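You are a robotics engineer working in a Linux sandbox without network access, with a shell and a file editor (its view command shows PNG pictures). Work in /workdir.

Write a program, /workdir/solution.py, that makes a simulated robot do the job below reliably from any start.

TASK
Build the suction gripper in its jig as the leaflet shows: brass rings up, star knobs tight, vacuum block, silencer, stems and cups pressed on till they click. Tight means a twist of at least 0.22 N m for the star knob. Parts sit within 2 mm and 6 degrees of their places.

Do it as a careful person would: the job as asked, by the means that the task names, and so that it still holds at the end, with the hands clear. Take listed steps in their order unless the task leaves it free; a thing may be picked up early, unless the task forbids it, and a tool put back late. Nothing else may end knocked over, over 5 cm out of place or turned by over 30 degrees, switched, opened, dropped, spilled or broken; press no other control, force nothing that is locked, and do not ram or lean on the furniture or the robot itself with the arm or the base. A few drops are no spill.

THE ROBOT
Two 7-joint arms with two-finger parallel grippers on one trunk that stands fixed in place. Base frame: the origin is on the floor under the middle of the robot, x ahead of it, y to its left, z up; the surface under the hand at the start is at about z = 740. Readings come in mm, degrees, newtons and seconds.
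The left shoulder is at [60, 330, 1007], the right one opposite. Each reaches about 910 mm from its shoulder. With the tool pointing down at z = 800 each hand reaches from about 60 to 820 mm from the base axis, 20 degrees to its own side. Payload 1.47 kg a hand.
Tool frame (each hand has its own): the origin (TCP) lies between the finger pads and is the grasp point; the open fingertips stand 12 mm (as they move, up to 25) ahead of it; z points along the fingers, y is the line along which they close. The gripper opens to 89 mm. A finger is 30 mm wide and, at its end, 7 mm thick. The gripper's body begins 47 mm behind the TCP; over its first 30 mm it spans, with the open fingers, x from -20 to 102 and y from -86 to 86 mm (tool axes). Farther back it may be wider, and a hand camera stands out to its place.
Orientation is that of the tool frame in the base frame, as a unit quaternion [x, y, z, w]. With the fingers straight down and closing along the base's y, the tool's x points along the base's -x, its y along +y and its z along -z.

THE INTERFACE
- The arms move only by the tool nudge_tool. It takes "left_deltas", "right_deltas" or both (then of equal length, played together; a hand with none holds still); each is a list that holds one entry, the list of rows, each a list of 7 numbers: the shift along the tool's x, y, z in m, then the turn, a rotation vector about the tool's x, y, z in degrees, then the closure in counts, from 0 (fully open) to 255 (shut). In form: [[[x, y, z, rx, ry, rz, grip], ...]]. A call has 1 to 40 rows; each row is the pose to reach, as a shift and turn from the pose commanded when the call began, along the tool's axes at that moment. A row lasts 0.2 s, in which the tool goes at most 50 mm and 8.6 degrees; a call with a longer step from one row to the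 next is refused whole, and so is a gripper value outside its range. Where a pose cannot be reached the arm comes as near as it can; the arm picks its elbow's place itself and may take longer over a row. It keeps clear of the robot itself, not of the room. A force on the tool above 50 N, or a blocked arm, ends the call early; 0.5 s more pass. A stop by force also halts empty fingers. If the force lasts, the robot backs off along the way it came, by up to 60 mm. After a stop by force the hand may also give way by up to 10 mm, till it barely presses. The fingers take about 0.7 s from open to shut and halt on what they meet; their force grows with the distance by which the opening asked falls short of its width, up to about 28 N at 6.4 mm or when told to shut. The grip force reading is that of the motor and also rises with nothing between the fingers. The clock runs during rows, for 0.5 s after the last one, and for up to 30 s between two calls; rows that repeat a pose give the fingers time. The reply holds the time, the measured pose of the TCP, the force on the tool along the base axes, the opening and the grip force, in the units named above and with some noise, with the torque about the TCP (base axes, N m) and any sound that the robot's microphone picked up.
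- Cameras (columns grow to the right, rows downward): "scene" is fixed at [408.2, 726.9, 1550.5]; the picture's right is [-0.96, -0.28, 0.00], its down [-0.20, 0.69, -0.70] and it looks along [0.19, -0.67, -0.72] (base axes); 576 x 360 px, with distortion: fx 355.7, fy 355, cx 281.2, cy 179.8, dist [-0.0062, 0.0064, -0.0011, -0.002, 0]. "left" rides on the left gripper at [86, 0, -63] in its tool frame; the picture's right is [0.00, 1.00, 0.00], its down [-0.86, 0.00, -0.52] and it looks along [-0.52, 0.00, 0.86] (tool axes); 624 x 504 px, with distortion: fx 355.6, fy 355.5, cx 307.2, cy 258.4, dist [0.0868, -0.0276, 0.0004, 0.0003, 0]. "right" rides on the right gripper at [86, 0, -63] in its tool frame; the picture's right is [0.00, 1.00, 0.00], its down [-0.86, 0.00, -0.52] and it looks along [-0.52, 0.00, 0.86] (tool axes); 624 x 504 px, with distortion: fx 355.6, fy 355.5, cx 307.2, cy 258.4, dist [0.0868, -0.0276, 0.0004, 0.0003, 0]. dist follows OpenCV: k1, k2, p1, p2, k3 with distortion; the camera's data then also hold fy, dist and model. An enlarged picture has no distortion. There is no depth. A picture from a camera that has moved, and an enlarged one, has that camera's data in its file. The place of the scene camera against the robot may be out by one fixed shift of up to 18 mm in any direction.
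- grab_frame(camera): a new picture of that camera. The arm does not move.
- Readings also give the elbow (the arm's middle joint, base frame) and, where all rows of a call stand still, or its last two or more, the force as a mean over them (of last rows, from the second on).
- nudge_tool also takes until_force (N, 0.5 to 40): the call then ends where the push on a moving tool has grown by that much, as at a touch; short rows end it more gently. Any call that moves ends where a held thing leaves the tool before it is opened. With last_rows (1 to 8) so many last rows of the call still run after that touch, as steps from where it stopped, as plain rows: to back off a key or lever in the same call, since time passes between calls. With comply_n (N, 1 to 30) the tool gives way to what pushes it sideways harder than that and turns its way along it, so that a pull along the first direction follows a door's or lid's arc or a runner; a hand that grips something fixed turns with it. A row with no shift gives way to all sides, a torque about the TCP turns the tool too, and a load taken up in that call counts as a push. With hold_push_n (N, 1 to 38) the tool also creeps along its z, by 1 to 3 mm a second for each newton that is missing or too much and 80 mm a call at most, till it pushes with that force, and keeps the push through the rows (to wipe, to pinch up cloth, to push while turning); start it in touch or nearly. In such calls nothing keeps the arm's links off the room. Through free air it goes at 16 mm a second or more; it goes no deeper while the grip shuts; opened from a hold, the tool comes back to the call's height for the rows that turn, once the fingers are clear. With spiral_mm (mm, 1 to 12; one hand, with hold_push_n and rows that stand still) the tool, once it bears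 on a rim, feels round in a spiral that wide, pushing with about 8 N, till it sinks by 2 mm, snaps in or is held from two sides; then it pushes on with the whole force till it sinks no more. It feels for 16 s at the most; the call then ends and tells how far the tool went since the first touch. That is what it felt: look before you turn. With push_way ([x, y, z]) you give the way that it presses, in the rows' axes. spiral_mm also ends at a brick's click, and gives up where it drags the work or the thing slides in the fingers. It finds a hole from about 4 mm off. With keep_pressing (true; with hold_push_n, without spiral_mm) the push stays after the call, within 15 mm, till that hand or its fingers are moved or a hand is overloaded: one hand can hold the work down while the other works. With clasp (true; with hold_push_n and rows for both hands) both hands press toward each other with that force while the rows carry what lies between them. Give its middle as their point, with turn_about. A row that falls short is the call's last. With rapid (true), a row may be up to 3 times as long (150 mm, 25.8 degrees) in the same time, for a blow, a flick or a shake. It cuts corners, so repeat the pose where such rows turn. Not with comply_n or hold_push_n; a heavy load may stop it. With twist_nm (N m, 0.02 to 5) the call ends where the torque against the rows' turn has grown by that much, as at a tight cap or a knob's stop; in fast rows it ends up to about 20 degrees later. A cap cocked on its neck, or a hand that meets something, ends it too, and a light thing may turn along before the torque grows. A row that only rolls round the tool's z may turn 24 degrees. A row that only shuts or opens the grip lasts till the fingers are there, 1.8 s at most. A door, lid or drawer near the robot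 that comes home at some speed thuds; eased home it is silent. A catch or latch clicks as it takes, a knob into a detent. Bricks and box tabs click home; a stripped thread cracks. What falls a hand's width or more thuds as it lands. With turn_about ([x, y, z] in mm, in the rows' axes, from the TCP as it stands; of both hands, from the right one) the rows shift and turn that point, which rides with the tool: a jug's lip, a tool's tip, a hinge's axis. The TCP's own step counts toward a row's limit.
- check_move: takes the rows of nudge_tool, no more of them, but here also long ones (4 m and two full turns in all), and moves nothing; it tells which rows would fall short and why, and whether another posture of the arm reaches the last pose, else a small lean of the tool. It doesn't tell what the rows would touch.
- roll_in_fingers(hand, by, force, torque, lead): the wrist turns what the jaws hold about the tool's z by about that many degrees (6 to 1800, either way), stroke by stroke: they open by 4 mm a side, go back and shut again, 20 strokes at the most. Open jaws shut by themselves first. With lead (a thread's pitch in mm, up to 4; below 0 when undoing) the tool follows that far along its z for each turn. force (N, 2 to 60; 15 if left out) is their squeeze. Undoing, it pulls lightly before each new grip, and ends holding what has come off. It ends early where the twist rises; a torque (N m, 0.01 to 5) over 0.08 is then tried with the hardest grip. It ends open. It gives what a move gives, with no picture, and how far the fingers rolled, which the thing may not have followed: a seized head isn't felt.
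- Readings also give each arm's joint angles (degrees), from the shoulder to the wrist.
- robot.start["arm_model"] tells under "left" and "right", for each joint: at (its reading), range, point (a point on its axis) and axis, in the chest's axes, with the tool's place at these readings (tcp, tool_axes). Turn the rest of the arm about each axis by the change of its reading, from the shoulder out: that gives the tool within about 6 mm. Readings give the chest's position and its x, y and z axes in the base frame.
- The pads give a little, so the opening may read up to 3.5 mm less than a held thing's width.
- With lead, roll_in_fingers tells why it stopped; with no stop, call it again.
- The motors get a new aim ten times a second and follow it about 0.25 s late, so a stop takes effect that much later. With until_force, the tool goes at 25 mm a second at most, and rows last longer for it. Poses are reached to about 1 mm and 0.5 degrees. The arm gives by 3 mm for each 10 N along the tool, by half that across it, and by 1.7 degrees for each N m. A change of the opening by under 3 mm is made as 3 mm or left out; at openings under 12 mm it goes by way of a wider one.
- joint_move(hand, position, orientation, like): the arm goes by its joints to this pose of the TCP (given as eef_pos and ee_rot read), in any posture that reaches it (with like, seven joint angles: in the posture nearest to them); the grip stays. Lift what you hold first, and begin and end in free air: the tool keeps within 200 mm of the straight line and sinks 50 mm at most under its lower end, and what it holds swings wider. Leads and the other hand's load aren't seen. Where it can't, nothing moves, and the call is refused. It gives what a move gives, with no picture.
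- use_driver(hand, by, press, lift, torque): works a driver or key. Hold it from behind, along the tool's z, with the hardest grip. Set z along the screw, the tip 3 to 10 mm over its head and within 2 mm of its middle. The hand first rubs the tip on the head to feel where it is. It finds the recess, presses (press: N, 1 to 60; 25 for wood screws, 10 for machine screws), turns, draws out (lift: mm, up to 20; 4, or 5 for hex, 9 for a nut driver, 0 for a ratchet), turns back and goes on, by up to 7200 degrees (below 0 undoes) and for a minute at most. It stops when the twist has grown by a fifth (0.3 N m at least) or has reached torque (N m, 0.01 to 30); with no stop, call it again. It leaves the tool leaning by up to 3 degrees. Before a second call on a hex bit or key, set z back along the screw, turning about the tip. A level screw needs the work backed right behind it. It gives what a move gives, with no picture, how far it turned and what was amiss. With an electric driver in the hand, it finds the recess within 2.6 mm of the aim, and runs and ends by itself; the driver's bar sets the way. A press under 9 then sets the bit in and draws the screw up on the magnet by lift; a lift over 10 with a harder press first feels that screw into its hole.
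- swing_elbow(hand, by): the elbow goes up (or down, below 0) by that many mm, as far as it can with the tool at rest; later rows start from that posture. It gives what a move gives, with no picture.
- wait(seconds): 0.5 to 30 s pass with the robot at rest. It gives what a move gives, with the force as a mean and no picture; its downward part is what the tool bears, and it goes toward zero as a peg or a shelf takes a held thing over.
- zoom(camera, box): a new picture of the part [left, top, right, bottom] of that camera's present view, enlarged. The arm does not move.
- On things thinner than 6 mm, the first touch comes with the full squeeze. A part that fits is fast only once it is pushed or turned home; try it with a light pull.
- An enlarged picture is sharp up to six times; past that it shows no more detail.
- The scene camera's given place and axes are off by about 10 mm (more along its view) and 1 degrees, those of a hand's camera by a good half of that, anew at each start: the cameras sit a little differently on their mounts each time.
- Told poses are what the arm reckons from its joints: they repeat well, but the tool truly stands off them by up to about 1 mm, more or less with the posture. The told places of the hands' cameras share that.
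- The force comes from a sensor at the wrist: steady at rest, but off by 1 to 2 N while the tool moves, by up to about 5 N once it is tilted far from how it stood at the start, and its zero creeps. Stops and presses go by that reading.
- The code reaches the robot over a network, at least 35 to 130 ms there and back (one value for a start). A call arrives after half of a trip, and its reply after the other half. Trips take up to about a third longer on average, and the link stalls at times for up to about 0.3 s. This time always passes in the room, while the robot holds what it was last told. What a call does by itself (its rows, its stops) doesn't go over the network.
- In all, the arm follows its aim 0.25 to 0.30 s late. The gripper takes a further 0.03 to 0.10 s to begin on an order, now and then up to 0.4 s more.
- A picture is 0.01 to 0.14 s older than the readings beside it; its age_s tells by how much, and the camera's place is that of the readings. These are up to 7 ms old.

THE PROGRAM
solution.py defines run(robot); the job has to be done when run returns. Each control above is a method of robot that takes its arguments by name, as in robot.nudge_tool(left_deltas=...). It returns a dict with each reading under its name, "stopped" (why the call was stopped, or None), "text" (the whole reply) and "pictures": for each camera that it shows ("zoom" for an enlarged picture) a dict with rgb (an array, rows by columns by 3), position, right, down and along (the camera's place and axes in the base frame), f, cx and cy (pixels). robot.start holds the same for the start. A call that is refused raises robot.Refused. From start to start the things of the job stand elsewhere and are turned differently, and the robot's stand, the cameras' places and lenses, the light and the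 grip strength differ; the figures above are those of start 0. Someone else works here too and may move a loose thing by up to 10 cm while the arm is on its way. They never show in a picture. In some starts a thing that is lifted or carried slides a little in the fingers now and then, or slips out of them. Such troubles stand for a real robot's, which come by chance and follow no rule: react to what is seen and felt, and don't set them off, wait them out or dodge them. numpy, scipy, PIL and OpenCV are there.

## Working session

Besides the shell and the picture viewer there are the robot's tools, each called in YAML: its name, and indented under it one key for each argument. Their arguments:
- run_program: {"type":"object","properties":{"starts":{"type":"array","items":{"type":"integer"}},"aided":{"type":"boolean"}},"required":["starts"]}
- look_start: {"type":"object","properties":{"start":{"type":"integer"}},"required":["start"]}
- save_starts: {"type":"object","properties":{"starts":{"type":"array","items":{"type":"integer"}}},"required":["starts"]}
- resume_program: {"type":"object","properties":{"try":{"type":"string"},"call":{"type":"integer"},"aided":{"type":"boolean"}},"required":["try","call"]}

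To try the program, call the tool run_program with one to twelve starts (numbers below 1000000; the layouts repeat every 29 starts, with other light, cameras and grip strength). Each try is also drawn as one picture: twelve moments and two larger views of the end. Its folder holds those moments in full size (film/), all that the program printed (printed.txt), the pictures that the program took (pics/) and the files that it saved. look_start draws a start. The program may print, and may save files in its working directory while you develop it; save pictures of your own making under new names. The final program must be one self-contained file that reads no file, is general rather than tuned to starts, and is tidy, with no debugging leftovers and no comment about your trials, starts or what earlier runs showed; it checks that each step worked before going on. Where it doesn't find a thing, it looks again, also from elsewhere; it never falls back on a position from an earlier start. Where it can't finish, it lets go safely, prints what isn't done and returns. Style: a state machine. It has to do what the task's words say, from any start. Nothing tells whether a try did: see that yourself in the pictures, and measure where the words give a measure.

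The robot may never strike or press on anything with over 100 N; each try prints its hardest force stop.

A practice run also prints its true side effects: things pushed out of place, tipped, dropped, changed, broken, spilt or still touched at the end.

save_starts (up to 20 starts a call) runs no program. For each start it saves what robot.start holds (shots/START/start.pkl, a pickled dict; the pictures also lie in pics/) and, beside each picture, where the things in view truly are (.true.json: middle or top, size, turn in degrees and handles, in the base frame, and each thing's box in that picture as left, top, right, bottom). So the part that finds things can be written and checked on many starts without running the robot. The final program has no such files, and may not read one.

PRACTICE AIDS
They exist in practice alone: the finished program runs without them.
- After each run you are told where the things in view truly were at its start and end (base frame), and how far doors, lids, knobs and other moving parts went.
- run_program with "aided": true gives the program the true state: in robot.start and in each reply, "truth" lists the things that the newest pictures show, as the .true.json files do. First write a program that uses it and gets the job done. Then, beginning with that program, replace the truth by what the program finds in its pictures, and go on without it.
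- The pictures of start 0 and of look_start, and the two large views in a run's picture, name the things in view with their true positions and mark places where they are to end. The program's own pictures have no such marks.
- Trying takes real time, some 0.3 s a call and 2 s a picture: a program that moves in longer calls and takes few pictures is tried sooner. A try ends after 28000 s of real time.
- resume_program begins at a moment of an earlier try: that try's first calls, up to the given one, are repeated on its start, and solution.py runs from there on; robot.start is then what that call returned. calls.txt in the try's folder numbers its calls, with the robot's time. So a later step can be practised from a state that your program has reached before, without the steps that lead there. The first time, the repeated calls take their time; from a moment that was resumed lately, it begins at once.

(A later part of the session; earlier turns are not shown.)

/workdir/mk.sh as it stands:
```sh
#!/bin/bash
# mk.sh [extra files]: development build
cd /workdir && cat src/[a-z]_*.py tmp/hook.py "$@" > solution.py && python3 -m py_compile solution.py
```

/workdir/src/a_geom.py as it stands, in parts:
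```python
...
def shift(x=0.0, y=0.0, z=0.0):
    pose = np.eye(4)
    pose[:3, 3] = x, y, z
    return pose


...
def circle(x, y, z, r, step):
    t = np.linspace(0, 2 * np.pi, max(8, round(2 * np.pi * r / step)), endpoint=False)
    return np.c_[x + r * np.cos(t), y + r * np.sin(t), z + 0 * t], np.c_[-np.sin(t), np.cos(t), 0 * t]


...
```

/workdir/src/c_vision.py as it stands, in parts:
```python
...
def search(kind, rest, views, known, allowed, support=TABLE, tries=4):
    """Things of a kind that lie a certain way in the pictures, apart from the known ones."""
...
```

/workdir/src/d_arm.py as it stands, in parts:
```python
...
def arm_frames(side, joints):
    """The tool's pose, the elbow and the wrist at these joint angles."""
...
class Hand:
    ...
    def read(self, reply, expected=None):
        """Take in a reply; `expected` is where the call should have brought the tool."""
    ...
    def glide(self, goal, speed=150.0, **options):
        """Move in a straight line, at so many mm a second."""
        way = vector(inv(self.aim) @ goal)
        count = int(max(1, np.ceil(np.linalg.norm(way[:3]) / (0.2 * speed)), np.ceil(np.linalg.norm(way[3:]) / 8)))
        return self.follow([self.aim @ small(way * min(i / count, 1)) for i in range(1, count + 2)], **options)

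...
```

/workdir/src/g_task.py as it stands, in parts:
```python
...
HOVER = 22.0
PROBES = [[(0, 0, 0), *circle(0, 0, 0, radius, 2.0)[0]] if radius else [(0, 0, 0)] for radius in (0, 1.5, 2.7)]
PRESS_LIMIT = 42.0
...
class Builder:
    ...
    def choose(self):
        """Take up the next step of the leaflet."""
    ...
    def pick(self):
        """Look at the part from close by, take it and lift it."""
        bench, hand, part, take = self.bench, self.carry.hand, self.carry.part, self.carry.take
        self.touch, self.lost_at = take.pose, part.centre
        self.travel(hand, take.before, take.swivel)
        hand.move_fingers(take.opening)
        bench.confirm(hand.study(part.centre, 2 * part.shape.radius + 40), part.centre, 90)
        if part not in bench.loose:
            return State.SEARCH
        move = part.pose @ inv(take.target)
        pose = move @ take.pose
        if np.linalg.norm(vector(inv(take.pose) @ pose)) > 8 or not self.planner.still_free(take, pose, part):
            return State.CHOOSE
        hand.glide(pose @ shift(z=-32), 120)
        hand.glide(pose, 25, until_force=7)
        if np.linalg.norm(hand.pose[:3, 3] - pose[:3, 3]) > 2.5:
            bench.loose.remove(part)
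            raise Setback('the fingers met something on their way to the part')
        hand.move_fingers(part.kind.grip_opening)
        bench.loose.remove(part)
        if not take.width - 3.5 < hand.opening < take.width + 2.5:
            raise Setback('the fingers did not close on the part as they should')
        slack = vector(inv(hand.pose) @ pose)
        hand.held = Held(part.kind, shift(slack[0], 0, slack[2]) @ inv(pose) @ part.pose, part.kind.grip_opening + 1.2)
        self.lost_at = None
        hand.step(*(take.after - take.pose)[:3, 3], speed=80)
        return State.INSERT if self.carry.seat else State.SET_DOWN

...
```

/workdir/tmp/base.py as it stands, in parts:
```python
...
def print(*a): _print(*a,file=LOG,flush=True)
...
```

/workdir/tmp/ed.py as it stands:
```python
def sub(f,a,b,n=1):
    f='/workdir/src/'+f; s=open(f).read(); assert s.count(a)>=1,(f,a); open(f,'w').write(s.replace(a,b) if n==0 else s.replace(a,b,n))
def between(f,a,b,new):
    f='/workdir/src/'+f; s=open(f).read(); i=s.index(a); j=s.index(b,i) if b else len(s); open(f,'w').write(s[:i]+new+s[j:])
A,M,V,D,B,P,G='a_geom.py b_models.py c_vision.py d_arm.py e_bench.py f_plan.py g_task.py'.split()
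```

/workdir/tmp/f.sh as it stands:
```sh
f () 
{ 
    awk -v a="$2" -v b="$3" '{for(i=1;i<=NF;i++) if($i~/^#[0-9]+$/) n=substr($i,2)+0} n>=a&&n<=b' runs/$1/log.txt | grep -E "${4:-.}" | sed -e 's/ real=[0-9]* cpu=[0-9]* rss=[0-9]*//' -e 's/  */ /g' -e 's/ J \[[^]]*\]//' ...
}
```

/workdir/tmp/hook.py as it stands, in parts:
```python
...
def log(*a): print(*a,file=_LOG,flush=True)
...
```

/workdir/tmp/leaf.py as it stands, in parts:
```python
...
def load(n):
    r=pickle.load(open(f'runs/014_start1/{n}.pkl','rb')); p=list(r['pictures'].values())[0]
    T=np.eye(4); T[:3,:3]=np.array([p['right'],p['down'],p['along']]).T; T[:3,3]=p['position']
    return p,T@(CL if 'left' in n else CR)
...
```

```bash
cd /workdir && grep -h " screw " runs/022_start[05]/log.txt | sed -e 's/  */ /g' -e 's/ J \[[^]]*\]//' | cut -c1-330 | head -14; grep -h "rose to the torque" runs/022*/log.txt | sed -e 's/.*\] *//' | cut -c1-250; cat runs/022_start0/printed.txt | head; ls runs/022_start0 | grep -v '^[vs][0-9]'
```

```text
 258.9 #151 r screw [619.5 -85.7 860.4] err [-0.1 -0.2 -0. ] F [ 0.2 -0.2 -0.5] op 52.8 
 260.5 #152 r screw [619.4 -85.8 840.2] err [-0.2 -0.3 -0.2] F [ 0. 0.2 -0.1] op 52.8 
 302.9 #153 r screw [618.3 -85.2 838.3] F [-0.1 0.4 -0.2] op 56.4 fingers rolled: 720.0 strokes: 5
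 303.8 #154 r screw [619.7 -85.8 838. ] err [ 0.1 -0.3 -0.3] F [-0.1 0.3 -0.3] op 56.4 
 356.6 #155 r screw [620. -85. 835.9] F [0. 0.4 0. ] op 55.1 fingers rolled: 720.0 strokes: 5
 357.6 #156 r screw [620.3 -86. 836.1] err [ 0.7 -0.5 0.2] F [-0.1 0.3 -0.1] op 55.1 
 408.9 #157 r screw [621. -84.7 833. ] F [ 0.3 0.2 -0.2] op 56.1 fingers rolled: 720.0 strokes: 5
 409.9 #158 r screw [619.1 -86.4 833.2] err [-0.5 -0.9 0.2] F [ 0.1 0.2 -0.1] op 56.1 
 431.2 #159 r screw [619.1 -84.5 833.3] F [0.2 0. 0.2] op 54.8 fingers rolled: 11.0 strokes: 2 stopped: the twist at the wrist rose to the torque asked for
 466.4 #185 l screw [620.8 85. 860.8] err [0.2 0.2 0.6] F [ 0.4 0.1 -0.2] op 52.8 
 468.2 #186 l screw [620.8 85.2 840.1] err [ 0.2 0.4 -0.1] F [ 0.5 0.3 -0.1] op 52.8 
 510.5 #187 l screw [620.9 85.1 837.8] F [ 0.7 0.1 -0.1] op 55.1 fingers rolled: 720.0 strokes: 5
 511.5 #188 l screw [620.7 84.7 837.7] err [ 0.1 -0.1 -0.1] F [ 0.6 0.3 -0.2] op 55.1 
 562.8 #189 l screw [620.3 84.8 835.6] F [ 0.6 0.3 -0.2] op 55.1 fingers rolled: 720.0 strokes: 5
fingers rolled: 11.0 strokes: 2 stopped: the twist at the wrist rose to the torque asked for
fingers rolled: 10.0 strokes: 2 stopped: the twist at the wrist rose to the torque asked for
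fingers rolled: 11.0 strokes: 2 stopped: the twist at the wrist rose to the torque asked for
fingers rolled: 11.0 strokes: 2 stopped: the twist at the wrist rose to the torque asked for
fingers rolled: 1.0 strokes: 2 stopped: the twist at the wrist rose to the torque asked for
fingers rolled: 10.0 strokes: 2 stopped: the twist at the wrist rose to the torque asked for
fingers rolled: 10.0 strokes: 2 stopped: the twist at the wrist rose to the torque asked for
fingers rolled: 10.0 strokes: 2 stopped: the twist at the wrist rose to the torque asked for
fingers rolled: 10.0 strokes: 2 stopped: the twist at the wrist rose to the torque asked for
fingers rolled: 10.0 strokes: 2 stopped: the twist at the wrist rose to the torque asked for
fingers rolled: 10.0 strokes: 2 stopped: the twist at the wrist rose to the torque asked for
fingers rolled: 1.0 strokes: 2 stopped: the twist at the wrist rose to the torque asked for
fingers rolled: 10.0 strokes: 2 stopped: the twist at the wrist rose to the torque asked for
fingers rolled: 20.0 strokes: 2 stopped: the twist at the wrist rose to the torque asked for
The suction gripper is built.
calls.txt
film
film.png
log.txt
pics
printed.txt
solution.py
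```

```bash
cd /workdir && . tmp/f.sh; export W=170; f 022_start5 155 176 "STATE|CONFIRM|pick|drive|SETB|FOUND|recover" | cut -c1-190; echo; f 022_start4 382 392 "STATE|CONFIRM|pick|drive|SETB|FOUND|recover"; echo; f 022_start7 83 102 "STATE|CONFIRM|pick|drive|SETB|FOUND|recover";  echo; f 022_start3 130 190 "STATE|CONFIRM|pick|drive|SETB|FOUND|recover"
```

```text
 396.9 #156 l pick [463.4 525.1 803.7] err [-0.2 0. -0.2] F [ 0.8 0.2 -0.2] op 49.3 
 399.1 #157 l pick [463.3 525.4 772. ] err [-0.3 0.3 0.1] F [ 0.4 -0.1 -0.2] op 49.3 
 401.9 #159 l pick [463.5 525. 827.2] err [ 0. -0.2 0.2] F [ 0.8 -0.2 -0.3] op 38.1 
STATE insert t=401.9 call 159 
 403.6 #160 l drive [576.2 206. 891.4] err [ 6. 70.8 -15.1] F [ 0.1 -6.2 0.3] op 0.0 heard: thud stopped (left hand): the held thing left the tool
SETBACK Dropped('a part slipped out of the fingers')
STATE recover t=403.6 call 160 Dropped('a part slipped out of the fingers')
 406.4 #162 l recover [578.6 221.9 930.7] err [-0.5 0.2 0.4] F [ 0.7 -0.2 -0.2] op 11.9 
STATE search t=406.4 call 162 
 409.4 #163 l drive [ 576.1 164.5 1001.8] err [-0.1 -0.5 0.2] F [ 0.4 0.6 -0.5] op 11.9 
 CONFIRM 
 FOUND {} knob:0.98 arm:0.93 arm:0.89 beam:0.95 jig:0.91 lock:0.75 cup:0.76 cup:0.76 cup:0.73 cup:0.68 stem:0.81 stem:0.74 stem:0.72 ncer:0.67 stem:0.00 knob:1.00 rack:4.
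STATE choose t=409.4 call 166 
STATE pick t=409.4 call 166 star knob l at [583. 287. 750.] q 1.00 tilt 0 w 38/50 sw 0 cost 0.0 least 1.0 -> seat [570. 135. 809.] tilt 0 op 50 sw 0 cost 0.0
 418.3 #167 l drive [582.9 286.9 841.4] err [ 0.2 0.5 -0.2] F [ 0.7 0.2 -0.3] op 11.9 
 CONFIRM star knob q 0.98 moved 0.9 truth d [-0.4 -0.8 0.5] tilt 0
 421.4 #171 l pick [582.9 285.8 804.1] err [-0.1 0.1 0.4] F [ 0.5 -0.3 0.1] op 50.0 
 423.6 #172 l pick [582.9 285.7 771.1] err [-0.3 -0. -0.6] F [0.6 0.2 0.1] op 50.0 
 426.3 #174 l pick [583. 285.8 826.5] err [-0.1 0.1 0. ] F [ 0.8 -0.2 -0.3] op 38.1 
STATE insert t=426.3 call 174 
 429.1 #175 l drive [569.7 135.1 906.8] err [-0.6 -0.2 0.4] F [ 0.8 0.1 -0.6] op 38.1 

 913.3 #382 r pick [ 329.1 -325.8 768.8] err [ 0.4 -0.2 0.2] F [ 0. -0.2 -0.7] op 28.1 
 916.0 #384 r pick [ 328.5 -325.6 823.1] err [-0.4 0.1 -0.6] F [-0.3 -0.4 -0.9] op 0.0: the held thing left the tool
SETBACK Dropped('a part slipped out of the fingers')
STATE recover t=916.0 call 384 Dropped('a part slipped out of the fingers')
 918.9 #386 r recover [ 328.3 -325.7 863.2] err [-0.3 -0.1 0. ] F [-0.1 -0.2 -0.9] op 12.1 
STATE search t=918.9 call 386 
 922.5 #387 r drive [ 313.2 -357. 1001.8] err [-0.1 -0. 0.2] F [ 1.1 -0.1 0.5] op 12.1 
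 CONFIRM 
 FOUND {} stem:0.91 stem:0.92 ncer:0.80 lock:0.98 knob:0.91 knob:0.94 arm:0.93 arm:0.88 beam:0.96 jig:0.61 cup:0.76 cup:0.71 cup:0.73 cup:0.73 stem:0.70 stem:0.78 rack:4.
STATE choose t=922.5 call 390 
STATE pick t=922.5 call 390 cup stem r at [ 322. -323. 749.] q 0.78 tilt 0 w 18/30 sw 40 cost 2.6 least 1.0 -> seat [ 399. -186. 792.] tilt 92 op 30 sw 40 cost 1.8
 937.4 #391 r drive [ 323.9 -324.4 836.6] err [0.1 0.1 0.2] F [-0.2 -0.5 -0.7] op 12.1 
 CONFIRM cup stem q 0.79 moved 1.1 truth d [0.2 0.5 0.4] tilt 92

 164.5 #83 l pick [406.9 79.4 766.8] err [0.6 0. 0.2] F [-0.1 0.4 -0.2] op 36.8 
 167.5 #85 l pick [406.5 79.2 821.9] err [-0.1 -0.2 0.2] F [ 0. 0.5 -1.5] op 25.0 
STATE insert t=167.5 call 85 
 169.8 #86 l drive [414.7 71.6 826.9] err [-155.7 156.7 -126.5] F [ 0.1 0.7 -0.3] op 0.0 stopped (left hand): the held thing left the tool
SETBACK Dropped('a part slipped out of the fingers')
STATE recover t=169.8 call 86 Dropped('a part slipped out of the fingers')
 172.8 #88 l recover [414.3 72.4 866.6] err [-0.2 0.7 -0.1] F [-0.4 0.5 -0.2] op 12.2 
STATE search t=172.8 call 88 
 175.0 #89 l drive [ 414.9 30.2 1002.2] err [ 0.3 -0.3 0.6] F [0.1 0.4 0. ] op 12.2 
 CONFIRM star knob q 0.80 moved 1.6 truth d [-0.4 -0.6 0.3] tilt 0
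 FOUND {} beam:0.94 jig:0.78 knob:0.80 knob:0.80 lock:0.88 cup:0.74 cup:0.74 cup:0.72 cup:0.63 arm:0.78 stem:0.61 stem:0.57 stem:0.57 ncer:0.71 stem:0.00 arm:0.99 rack:4.
STATE choose t=175.0 call 92 
STATE pick t=175.0 call 92 cross arm l at [412. 76. 746.] q 0.99 tilt 0 w 25/37 sw 0 cost 0.0 least 1.0 -> seat [571. -85. 790.] tilt 0 op 37 sw 0 cost 1.0
 186.8 #93 l drive [412.7 76.5 836.2] err [ 0.5 0.1 -0.4] F [-0.2 0.7 0.4] op 12.2 
 CONFIRM cross arm q 0.95 moved 0.8 truth d [0.4 0.1 0. ] tilt 0
 190.0 #97 l pick [411.7 75.7 798.8] err [ 0.1 -0.2 0.2] F [-0.2 0.7 -0.3] op 36.8 
 192.3 #98 l pick [411.7 75.9 766.6] err [ 0.1 -0. -0. ] F [-0.1 0.7 0.2] op 36.8 
 195.4 #100 l pick [412.1 75.8 821.7] err [ 0.5 -0.1 0.1] F [-0.1 0.8 -1.5] op 25.0 
STATE insert t=195.4 call 100 
 198.0 #101 l drive [570.9 -86. 893.2] err [ 0.2 -0.6 -0.4] F [-0.3 0.8 -1.4] op 25.0 

 234.0 #130 l pick [745.8 22.1 806.3] err [-0.2 0. 0.6] F [-0.4 -0.9 0.4] op 49.5 
 236.2 #131 l pick [757.3 21.9 775.9] err [0.4 0.3 0.3] F [-0.2 -0.8 0. ] op 49.5 
 239.0 #133 l pick [756.9 21.6 830.8] err [-0.2 -0.1 0. ] F [-0.4 -0.9 0. ] op 38.1 
STATE insert t=239.0 call 133 
 240.9 #134 l drive [ 662. -128.5 886.7] err [ 45.2 50.7 -23.5] F [-2.9 -3.3 0.2] op 0.0 stopped (left hand): the held thing left the tool
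SETBACK Dropped('a part slipped out of the fingers')
STATE recover t=240.9 call 134 Dropped('a part slipped out of the fingers')
 243.7 #136 l recover [ 664.6 -125.6 926.8] err [-0.1 0.1 0.4] F [-0.8 -0.9 0. ] op 12.1 
STATE search t=243.7 call 136 
 245.1 #137 l drive [ 638.2 -103.8 1002.2] err [0.4 0.3 0.6] F [-1.1 -1. 0.8] op 12.1 
 CONFIRM suction cup q 0.74 moved 0.1 truth d [-0.9 1. 0. ] tilt 0 | cup stem q 0.66 moved 0.8 truth d [0.7 0.9 0.5] tilt 92
 FOUND {} arm:0.96 arm:0.90 beam:0.97 jig:0.73 knob:0.85 lock:0.88 cup:0.82 cup:0.81 cup:0.77 cup:0.74 stem:0.75 stem:0.66 stem:0.73 stem:0.72 ncer:0.71 knob:0.94 rack:4.
STATE choose t=245.1 call 140 
STATE pick t=245.1 call 140 star knob l at [521. 336. 751.] q 0.85 tilt 20 w 38/50 sw 0 cost 1.0 least 1.0 -> seat [ 621. -186. 809.] tilt 20 op 50 sw 0 cost 0.1
 268.7 #141 l drive [543.3 356.2 841.2] err [ 0.4 -1.8 -0.1] F [-0.3 -0.1 -0.2] op 12.1 
 CONFIRM star knob q 0.98 moved 0.7 truth d [-0.1 1.5 0.3] tilt 0
 272.4 #145 l pick [532.5 348.6 805.7] err [-0.5 -0.1 0.1] F [-0.6 -0.5 -0.3] op 49.9 
 274.6 #146 l pick [525. 341.3 775.4] err [-0.3 0.4 -0.1] F [-0.5 0.1 0. ] op 49.9 
 277.4 #148 l pick [525. 341.1 830.6] err [-0.3 0.1 0. ] F [-0.2 -0.2 -0.6] op 38.1 
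STATE insert t=277.4 call 148 
 281.9 #149 l drive [ 613.7 -183.7 909.6] err [ 0.4 0.1 -0.5] F [-0.6 -0.5 -0.3] op 38.1 
STATE inspect t=289.6 call 156 
 292.7 #157 l drive [ 339.1 450.3 1051.8] err [0.1 0.3 0.2] F [-0.3 -1. 0.3] op 49.9 
 296.0 #158 r drive [ 621.1 -185.8 882.4] err [ 0.3 -0.7 -0.4] F [-0.1 -0.8 0.3] op 0.0 
STATE fasten t=298.2 call 161 
STATE inspect t=474.6 call 171 
STATE choose t=475.6 call 174 
STATE pick t=475.6 call 174 star knob r at [ 692. -108. 751.] q 0.94 tilt 4 w 38/50 sw 0 cost 1.8 least -1.5 -> seat [620. -15. 809.] tilt 4 op 50 sw 0 cost 0.0
 504.2 #175 r drive [ 697.8 -112.3 841.9] err [-0.1 0.2 -0.2] F [-0.2 -0.2 0.1] op 51.9 
 CONFIRM suction cup q 0.77 moved 0.8 truth d [-0.1 1.2 0. ] tilt 0 | cup stem q 0.61 moved 0.9 truth d [-0.1 0.9 0.5] tilt 92 | star knob q 0.97 moved 1.0 truth d [0.7 1
 507.8 #179 r pick [ 694.8 -110.7 804.5] err [0.1 0.2 0.2] F [-0.2 -0.5 0.2] op 48.8 
 510.0 #180 r pick [ 693. -109.2 772.3] err [ 0.2 0.1 -0.1] F [-0.3 -0.6 0.4] op 48.8 
 512.8 #182 r pick [ 692.9 -109.6 827.7] err [ 0. -0.3 0.3] F [-0.3 -0.1 0. ] op 36.7 
STATE insert t=512.8 call 182 
 514.9 #183 r drive [619.2 -15.5 906.3] err [ 0.1 0.2 -0.1] F [-0.1 -0.1 0.1] op 36.7 
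STATE inspect t=522.8 call 190 
```

```bash
cd /workdir && cat > tmp/paths.py <<'E'
exec(open('/workdir/tmp/dev.py').read())
import re
for d in sorted(glob.glob('runs/'+sys.argv[1]+'*')):
    mat=pickle.load(open(sorted(glob.glob(d+'/s*choose.pkl'))[0],'rb'))['bench']['mat']; J={}; st=''; out=[]
    for l in open(d+'/log.txt'):
        if l.startswith('STATE'): st=l.split()[1]; 
        if l.startswith('STATE pick'): k=l.split()[7:9]
        m=re.search(r'#(\d+) ([lr]) (\w+) .* J \[([^]]*)\]',l)
        if m:
            s={'l':'left','r':'right'}[m[2]]; q=np.array(m[4].split(),float)
            if m[3]=='drive' and st in('insert','set_down') and s in J:
                P=np.array([arm_frames(s,J[s]+(q-J[s])*t)[0][:3,3] for t in np.linspace(0,1,15)])
                e=min((P[:,:2]-mat[0]).min(),(mat[1]-P[:,:2]).min()); 
                if e<30 or P[:,2].max()>990: out.append(f'{k[1]}#{m[1]} edge {e:.0f} zmax {P[:,2].max():.0f}')
            J[s]=q
    print(d,mat.ravel(),out)
E
python3 tmp/paths.py 022
```

```text
runs/022_start0 [ 392. -488.  798.  498.] ['cross#117 edge -21 zmax 883', 'cross#118 edge -20 zmax 903', 'star#173 edge 22 zmax 909', 'vacuum#207 edge -3 zmax 882', 'silencer#251 edge -24 zmax 874', 'cup#419 edge 30 zmax 895', 'suction#520 edge 87 zmax 994', 'suction#521 edge 108 zmax 994', 'suction#600 edge 13 zmax 934']
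runs/022_start19 [ 332. -548.  748.  448.] ['cup#438 edge 2 zmax 976', 'cup#440 edge 9 zmax 976', 'cup#441 edge 120 zmax 1047', 'cup#442 edge 154 zmax 1047']
runs/022_start2 [ 232. -548.  648.  448.] ['star#161 edge 17 zmax 907', 'silencer#230 edge 126 zmax 1017', 'silencer#232 edge 143 zmax 1017']
runs/022_start3 [ 392. -598.  798.  398.] ['cup#443 edge 38 zmax 1048', 'cup#444 edge 148 zmax 1048', 'suction#609 edge 105 zmax 990', 'suction#610 edge 155 zmax 990']
runs/022_start4 [ 242. -598.  648.  398.] ['star#128 edge 20 zmax 905', 'cup#342 edge 98 zmax 1034', 'cup#343 edge 93 zmax 1034', 'cup#400 edge 20 zmax 1032', 'cup#401 edge 161 zmax 1032']
runs/022_start5 [ 332. -448.  748.  548.] ['star#160 edge 20 zmax 894']
runs/022_start7 [ 342. -498.  748.  498.] ['cross#124 edge -15 zmax 897', 'cup#316 edge 17 zmax 899', 'suction#490 edge 20 zmax 933', 'suction#535 edge 106 zmax 993', 'suction#536 edge 105 zmax 993', 'suction#577 edge 28 zmax 934']
```

```bash
cd /workdir && cat > tmp/e.py <<'E'
exec(open('/workdir/tmp/ed.py').read())
sub(G,"PROBES = [[(0, 0, 0), *circle(0, 0, 0, radius, 2.0)[0]] if radius else [(0, 0, 0)] for radius in (0, 1.5, 2.7)]",
"PROBES = [[(0, 0, 0), *ring] for ring in ([], circle(0, 0, 0, 1.4, 1.4)[0], circle(0, 0, 0, 2.7, 1.4)[0])]")
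sub(G,"hand.glide(pose @ shift(z=-32), 120)","hand.glide(pose @ shift(z=-55), 100)")
E
python3 tmp/e.py; ./mk.sh; rm -rf runs/015_* runs/017_* runs/018_* runs/019_start7
```

```text
(no output)
```

run_program:
  starts: [6,8,9,10,11,12,14,15]
  aided: true

```text
start 6: the program ran to its end; ended at 2819 s after 778 calls; force stops 0; side effects: none; picture: runs/023_start6/film.png
truly, at the start (base frame, mm): main beam middle [373.0, 161.0, 769.0], turned 91.0 degrees; cross arm middle [537.0, 413.0, 746.0], turned -62.0 degrees; cross arm middle [551.0, 269.0, 746.0], turned -129.0 degrees; cup stem middle [492.0, -141.0, 749.0], turned 137.0 degrees; suction cup middle [452.0, 22.0, 751.0], turned -174.0 degrees; cup stem middle [659.0, 44.0, 749.0], turned 104.0 degrees; suction cup middle [477.0, -267.0, 751.0], turned 45.0 degrees; star knob middle [470.0, 111.0, 751.0], turned 152.0 degrees; cup stem middle [669.0, -152.0, 749.0], turned -162.0 degrees; suction cup middle [463.0, -45.0, 751.0], turned 14.0 degrees; cup stem middle [399.0, -296.0, 749.0], turned -129.0 degrees; suction cup middle [683.0, -395.0, 751.0], turned -73.0 degrees; star knob middle [663.0, 157.0, 751.0], turned 121.0 degrees; vacuum block middle [679.0, -488.0, 752.0], turned 27.0 degrees; silencer middle [668.0, -74.0, 748.0], turned 30.0 degrees; gripper leaflet middle [816.0, -137.0, 873.0], turned -90.0 degrees
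truly, at the end (base frame, mm): 
Not done: vacuum block, silencer, cup stem, cup stem, cup stem, cup stem, suction cup, suction cup, suction cup, suction cup

start 8: the program ran to its end; ended at 1161 s after 503 calls; force stops 0; side effects: none; picture: runs/023_start8/film.png
truly, at the start (base frame, mm): main beam middle [391.0, 352.0, 769.0], turned -81.0 degrees; cross arm middle [397.0, -41.0, 746.0], turned 123.0 degrees; cross arm middle [719.0, 45.0, 746.0], turned 11.0 degrees; cup stem middle [736.0, -109.0, 749.0], turned -102.0 degrees; suction cup middle [708.0, -239.0, 751.0], turned -42.0 degrees; cup stem middle [495.0, -251.0, 749.0], turned 164.0 degrees; suction cup middle [373.0, -165.0, 751.0], turned -35.0 degrees; star knob middle [439.0, 112.0, 751.0], turned 36.0 degrees; cup stem middle [476.0, -363.0, 749.0], turned -84.0 degrees; suction cup middle [469.0, -464.0, 751.0], turned 144.0 degrees; cup stem middle [541.0, -257.0, 749.0], turned 167.0 degrees; suction cup middle [474.0, -191.0, 751.0], turned 65.0 degrees; star knob middle [739.0, 424.0, 751.0], turned 53.0 degrees; vacuum block middle [567.0, -453.0, 752.0], turned -121.0 degrees; silencer middle [652.0, -178.0, 748.0], turned -115.0 degrees
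truly, at the end (base frame, mm): main beam middle [570.0, -50.0, 783.0], turned -90.0 degrees; cross arm middle [571.0, -135.0, 796.0], turned 91.0 degrees; cross arm middle [464.0, 41.0, 775.0], turned 72.0 degrees; cup stem middle [736.0, -109.0, 749.0], turned -102.0 degrees; suction cup middle [708.0, -239.0, 751.0], turned -42.0 degrees; cup stem middle [641.0, -134.0, 815.0], turned -116.0 degrees; suction cup middle [373.0, -165.0, 751.0], turned -35.0 degrees; star knob middle [570.0, -135.0, 813.0], turned 4.0 degrees; cup stem middle [476.0, -363.0, 749.0], turned -84.0 degrees; suction cup middle [469.0, -464.0, 751.0], turned 144.0 degrees; cup stem middle [643.0, 37.0, 753.0], turned 23.0 degrees; suction cup middle [474.0, -191.0, 751.0], turned 65.0 degrees; star knob middle [570.0, 35.0, 813.0], turned 32.0 degrees; vacuum block middle [570.0, -50.0, 802.0], turned 90.0 degrees; silencer middle [570.0, -50.0, 823.0], turned 159.0 degrees
Not done: cup stem, cup stem, cup stem, suction cup, suction cup, suction cup, suction cup

start 9: the program ran to its end; ended at 2356 s after 900 calls; force stops 0; side effects: none; picture: runs/023_start9/film.png
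truly, at the start (base frame, mm): main beam middle [367.0, 202.0, 769.0], turned -79.0 degrees; cross arm middle [662.0, 49.0, 746.0], turned 163.0 degrees; cross arm middle [473.0, 331.0, 746.0], turned -176.0 degrees; cup stem middle [329.0, -311.0, 749.0], turned 58.0 degrees; suction cup middle [336.0, -102.0, 751.0], turned -78.0 degrees; cup stem middle [592.0, 56.0, 749.0], turned -172.0 degrees; suction cup middle [410.0, -133.0, 751.0], turned 5.0 degrees; star knob middle [683.0, 331.0, 751.0], turned 17.0 degrees; cup stem middle [369.0, -380.0, 749.0], turned -141.0 degrees; suction cup middle [409.0, -65.0, 751.0], turned 55.0 degrees; cup stem middle [530.0, -394.0, 749.0], turned -89.0 degrees; suction cup middle [711.0, -322.0, 751.0], turned -106.0 degrees; star knob middle [598.0, 286.0, 751.0], turned -23.0 degrees; vacuum block middle [392.0, -213.0, 752.0], turned 87.0 degrees; silencer middle [539.0, -243.0, 748.0], turned 140.0 degrees
truly, at the end (base frame, mm): main beam middle [520.0, 0.0, 783.0], turned 90.0 degrees; cross arm middle [521.0, -85.0, 796.0], turned -89.0 degrees; cross arm middle [520.0, 85.0, 796.0], turned -90.0 degrees; cup stem middle [590.0, 86.0, 815.0], turned 75.0 degrees; suction cup middle [336.0, -102.0, 751.0], turned -78.0 degrees; cup stem middle [592.0, 56.0, 749.0], turned -172.0 degrees; suction cup middle [410.0, -133.0, 751.0], turned 5.0 degrees; star knob middle [520.0, 85.0, 813.0], turned -54.0 degrees; suction cup middle [409.0, -65.0, 751.0], turned 55.0 degrees; cup stem middle [591.0, -84.0, 815.0], turned -64.0 degrees; star knob middle [521.0, -85.0, 813.0], turned -49.0 degrees; vacuum block middle [520.0, 0.0, 802.0], turned -90.0 degrees; silencer middle [520.0, 0.0, 823.0], turned 177.0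 degrees
Not done: cup stem, suction cup, suction cup, suction cup, suction cup

start 10: the program ran to its end; ended at 1255 s after 616 calls; force stops 0; side effects: none; picture: runs/023_start10/film.png
truly, at the start (base frame, mm): main beam middle [373.0, 218.0, 769.0], turned 75.0 degrees; cross arm middle [689.0, 58.0, 746.0], turned 163.0 degrees; cross arm middle [627.0, 227.0, 746.0], turned -86.0 degrees; cup stem middle [401.0, -113.0, 749.0], turned -152.0 degrees; suction cup middle [511.0, 121.0, 751.0], turned 162.0 degrees; cup stem middle [529.0, -483.0, 749.0], turned 73.0 degrees; suction cup middle [633.0, -222.0, 751.0], turned -130.0 degrees; star knob middle [662.0, 308.0, 751.0], turned 166.0 degrees; cup stem middle [418.0, -255.0, 749.0], turned 87.0 degrees; suction cup middle [517.0, -240.0, 751.0], turned -66.0 degrees; cup stem middle [418.0, -177.0, 749.0], turned -167.0 degrees; suction cup middle [490.0, -338.0, 751.0], turned -96.0 degrees; star knob middle [553.0, 370.0, 751.0], turned 104.0 degrees; vacuum block middle [368.0, -25.0, 752.0], turned -173.0 degrees; silencer middle [664.0, -409.0, 748.0], turned 15.0 degrees
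truly, at the end (base frame, mm): main beam middle [520.0, -50.0, 783.0], turned 89.0 degrees; cross arm middle [520.0, -135.0, 796.0], turned 90.0 degrees; cross arm middle [521.0, 35.0, 796.0], turned 89.0 degrees; cup stem middle [590.0, -135.0, 815.0], turned -91.0 degrees; suction cup middle [591.0, 35.0, 842.0], turned 162.0 degrees; cup stem middle [450.0, -135.0, 815.0], turned 119.0 degrees; suction cup middle [590.0, -135.0, 842.0], turned -130.0 degrees; star knob middle [519.0, -135.0, 813.0], turned 131.0 degrees; cup stem middle [591.0, 35.0, 815.0], turned 63.0 degrees; suction cup middle [450.0, -135.0, 842.0], turned -66.0 degrees; cup stem middle [451.0, 36.0, 815.0], turned -147.0 degrees; suction cup middle [451.0, 36.0, 842.0], turned -97.0 degrees; star knob middle [521.0, 35.0, 813.0], turned 72.0 degrees; vacuum block middle [520.0, -50.0, 802.0], turned 90.0 degrees; silencer middle [520.0, -50.0, 823.0], turned 164.0 degrees
The suction gripper is built.

start 11: the program ran to its end; ended at 1024 s after 482 calls; force stops 0; side effects: none; picture: runs/023_start11/film.png
truly, at the start (base frame, mm): main beam middle [474.0, 215.0, 769.0], turned 14.0 degrees; cross arm middle [649.0, 233.0, 746.0], turned 175.0 degrees; cross arm middle [494.0, 465.0, 746.0], turned 88.0 degrees; cup stem middle [429.0, -386.0, 749.0], turned -153.0 degrees; suction cup middle [523.0, -432.0, 751.0], turned 80.0 degrees; cup stem middle [638.0, -61.0, 749.0], turned -100.0 degrees; suction cup middle [532.0, -494.0, 751.0], turned -14.0 degrees; star knob middle [559.0, 342.0, 751.0], turned -75.0 degrees; cup stem middle [507.0, -203.0, 749.0], turned -134.0 degrees; suction cup middle [420.0, -245.0, 751.0], turned -135.0 degrees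; cup stem middle [443.0, -98.0, 749.0], turned 157.0 degrees; suction cup middle [487.0, -321.0, 751.0], turned 135.0 degrees; star knob middle [290.0, 70.0, 751.0], turned 51.0 degrees; vacuum block middle [388.0, 23.0, 752.0], turned 171.0 degrees; silencer middle [663.0, -390.0, 748.0], turned 42.0 degrees; gripper leaflet middle [808.0, 19.0, 873.0], turned -84.0 degrees
truly, at the end (base frame, mm): main beam middle [520.0, -50.0, 783.0], turned -90.0 degrees; cross arm middle [519.0, 35.0, 796.0], turned -90.0 degrees; cross arm middle [521.0, -135.0, 796.0], turned -89.0 degrees; cup stem middle [486.0, -218.0, 749.0], turned -151.0 degrees; suction cup middle [523.0, -432.0, 751.0], turned 80.0 degrees; cup stem middle [589.0, 36.0, 815.0], turned 87.0 degrees; suction cup middle [532.0, -494.0, 751.0], turned -14.0 degrees; star knob middle [520.0, 35.0, 813.0], turned -107.0 degrees; cup stem middle [591.0, -134.0, 815.0], turned -86.0 degrees; suction cup middle [420.0, -245.0, 751.0], turned -135.0 degrees; cup stem middle [443.0, -98.0, 749.0], turned 157.0 degrees; suction cup middle [487.0, -321.0, 751.0], turned 135.0 degrees; star knob middle [521.0, -135.0, 813.0], turned 11.0 degrees; vacuum block middle [520.0, -50.0, 802.0], turned -89.0 degrees; silencer middle [520.0, -50.0, 823.0], turned -166.0 degrees
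Not done: cup stem, cup stem, suction cup, suction cup, suction cup, suction cup

start 12: the program ran to its end; ended at 1170 s after 575 calls; force stops 0; side effects: none; picture: runs/023_start12/film.png
truly, at the start (base frame, mm): main beam middle [517.0, 360.0, 769.0], turned -173.0 degrees; cross arm middle [513.0, 280.0, 746.0], turned 99.0 degrees; cross arm middle [807.0, 352.0, 746.0], turned 159.0 degrees; cup stem middle [545.0, -78.0, 749.0], turned 142.0 degrees; suction cup middle [486.0, -13.0, 751.0], turned 42.0 degrees; cup stem middle [539.0, -213.0, 749.0], turned 133.0 degrees; suction cup middle [503.0, 59.0, 751.0], turned 72.0 degrees; star knob middle [692.0, 379.0, 751.0], turned -111.0 degrees; cup stem middle [612.0, -276.0, 749.0], turned -107.0 degrees; suction cup middle [614.0, -105.0, 751.0], turned 49.0 degrees; cup stem middle [516.0, -351.0, 749.0], turned -124.0 degrees; suction cup middle [406.0, 84.0, 751.0], turned -128.0 degrees; star knob middle [530.0, 439.0, 751.0], turned -101.0 degrees; vacuum block middle [485.0, 135.0, 752.0], turned 136.0 degrees; silencer middle [420.0, -111.0, 748.0], turned 65.0 degrees
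truly, at the end (base frame, mm): main beam middle [620.0, 100.0, 783.0], turned -91.0 degrees; cross arm middle [618.0, 15.0, 796.0], turned -90.0 degrees; cross arm middle [621.0, 185.0, 796.0], turned 90.0 degrees; cup stem middle [691.0, 185.0, 815.0], turned 79.0 degrees; suction cup middle [486.0, -13.0, 751.0], turned 42.0 degrees; cup stem middle [688.0, 15.0, 815.0], turned -102.0 degrees; star knob middle [619.0, 15.0, 813.0], turned -109.0 degrees; cup stem middle [548.0, 16.0, 815.0], turned 123.0 degrees; suction cup middle [689.0, 15.0, 843.0], turned 52.0 degrees; cup stem middle [551.0, 186.0, 815.0], turned 180.0 degrees; star knob middle [621.0, 185.0, 813.0], turned -169.0 degrees; vacuum block middle [620.0, 100.0, 802.0], turned -91.0 degrees; silencer middle [620.0, 100.0, 823.0], turned 179.0 degrees
Not done: suction cup, suction cup, suction cup, suction cup

start 14: the program ran to its end; ended at 1338 s after 659 calls; force stops 0; side effects: none; picture: runs/023_start14/film.png
truly, at the start (base frame, mm): main beam middle [364.0, 346.0, 769.0], turned -111.0 degrees; cross arm middle [334.0, 32.0, 746.0], turned -161.0 degrees; cross arm middle [669.0, 277.0, 746.0], turned 15.0 degrees; cup stem middle [353.0, -372.0, 749.0], turned -160.0 degrees; suction cup middle [420.0, 58.0, 751.0], turned -9.0 degrees; cup stem middle [691.0, -176.0, 749.0], turned -74.0 degrees; suction cup middle [700.0, -111.0, 751.0], turned 135.0 degrees; star knob middle [523.0, 277.0, 751.0], turned 169.0 degrees; cup stem middle [646.0, -42.0, 749.0], turned 150.0 degrees; suction cup middle [628.0, -177.0, 751.0], turned -73.0 degrees; cup stem middle [633.0, -405.0, 749.0], turned -50.0 degrees; suction cup middle [435.0, -347.0,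 751.0], turned -175.0 degrees; vacuum block middle [369.0, -124.0, 752.0], turned -113.0 degrees; silencer middle [645.0, -252.0, 748.0], turned -125.0 degrees; gripper leaflet middle [842.0, -131.0, 873.0], turned -88.0 degrees
truly, at the end (base frame, mm): main beam middle [520.0, 0.0, 783.0], turned -91.0 degrees; cross arm middle [519.0, -85.0, 796.0], turned -90.0 degrees; cross arm middle [522.0, 85.0, 796.0], turned 89.0 degrees; cup stem middle [452.0, 86.0, 815.0], turned -124.0 degrees; suction cup middle [592.0, 84.0, 842.0], turned -11.0 degrees; cup stem middle [589.0, -86.0, 815.0], turned -91.0 degrees; suction cup middle [449.0, -85.0, 842.0], turned 149.0 degrees; star knob middle [519.0, -85.0, 813.0], turned 131.0 degrees; cup stem middle [592.0, 84.0, 815.0], turned 64.0 degrees; suction cup middle [589.0, -86.0, 842.0], turned -76.0 degrees; cup stem middle [449.0, -85.0, 815.0], turned 134.0 degrees; suction cup middle [452.0, 86.0, 842.0], turned -174.0 degrees; star knob middle [521.0, 85.0, 813.0], turned 9.0 degrees; vacuum block middle [520.0, 0.0, 802.0], turned -91.0 degrees; silencer middle [520.0, 0.0, 823.0], turned 165.0 degrees
The suction gripper is built.

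start 15: the program ran to its end; ended at 1288 s after 632 calls; force stops 0; side effects: none; picture: runs/023_start15/film.png
truly, at the start (base frame, mm): main beam middle [357.0, 196.0, 769.0], turned 97.0 degrees; cross arm middle [637.0, 105.0, 746.0], turned 171.0 degrees; cross arm middle [499.0, 190.0, 746.0], turned 96.0 degrees; cup stem middle [351.0, -312.0, 749.0], turned -179.0 degrees; suction cup middle [477.0, 84.0, 751.0], turned 12.0 degrees; cup stem middle [469.0, -344.0, 749.0], turned 72.0 degrees; suction cup middle [668.0, -391.0, 751.0], turned -79.0 degrees; star knob middle [553.0, 102.0, 751.0], turned 156.0 degrees; cup stem middle [629.0, -147.0, 749.0], turned -35.0 degrees; suction cup middle [673.0, -452.0, 751.0], turned 173.0 degrees; cup stem middle [353.0, -244.0, 749.0], turned -131.0 degrees; suction cup middle [562.0, -501.0, 751.0], turned 87.0 degrees; star knob middle [497.0, 334.0, 751.0], turned 83.0 degrees; vacuum block middle [366.0, -148.0, 752.0], turned 92.0 degrees; silencer middle [416.0, -527.0, 748.0], turned -147.0 degrees
truly, at the end (base frame, mm): main beam middle [520.0, -100.0, 783.0], turned 90.0 degrees; cross arm middle [520.0, -185.0, 796.0], turned -90.0 degrees; cross arm middle [520.0, -15.0, 796.0], turned -90.0 degrees; cup stem middle [590.0, -16.0, 815.0], turned 64.0 degrees; suction cup middle [590.0, -16.0, 842.0], turned 11.0 degrees; cup stem middle [450.0, -184.0, 815.0], turned 120.0 degrees; suction cup middle [590.0, -185.0, 842.0], turned -79.0 degrees; star knob middle [520.0, -185.0, 813.0], turned 131.0 degrees; cup stem middle [450.0, -15.0, 815.0], turned -102.0 degrees; suction cup middle [450.0, -15.0, 842.0], turned 174.0 degrees; cup stem middle [590.0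, -185.0, 815.0], turned -79.0 degrees; suction cup middle [450.0, -184.0, 842.0], turned 87.0 degrees; star knob middle [521.0, -15.0, 813.0], turned 73.0 degrees; vacuum block middle [520.0, -100.0, 802.0], turned 90.0 degrees; silencer middle [520.0, -100.0, 823.0], turned 165.0 degrees
The suction gripper is built.
```

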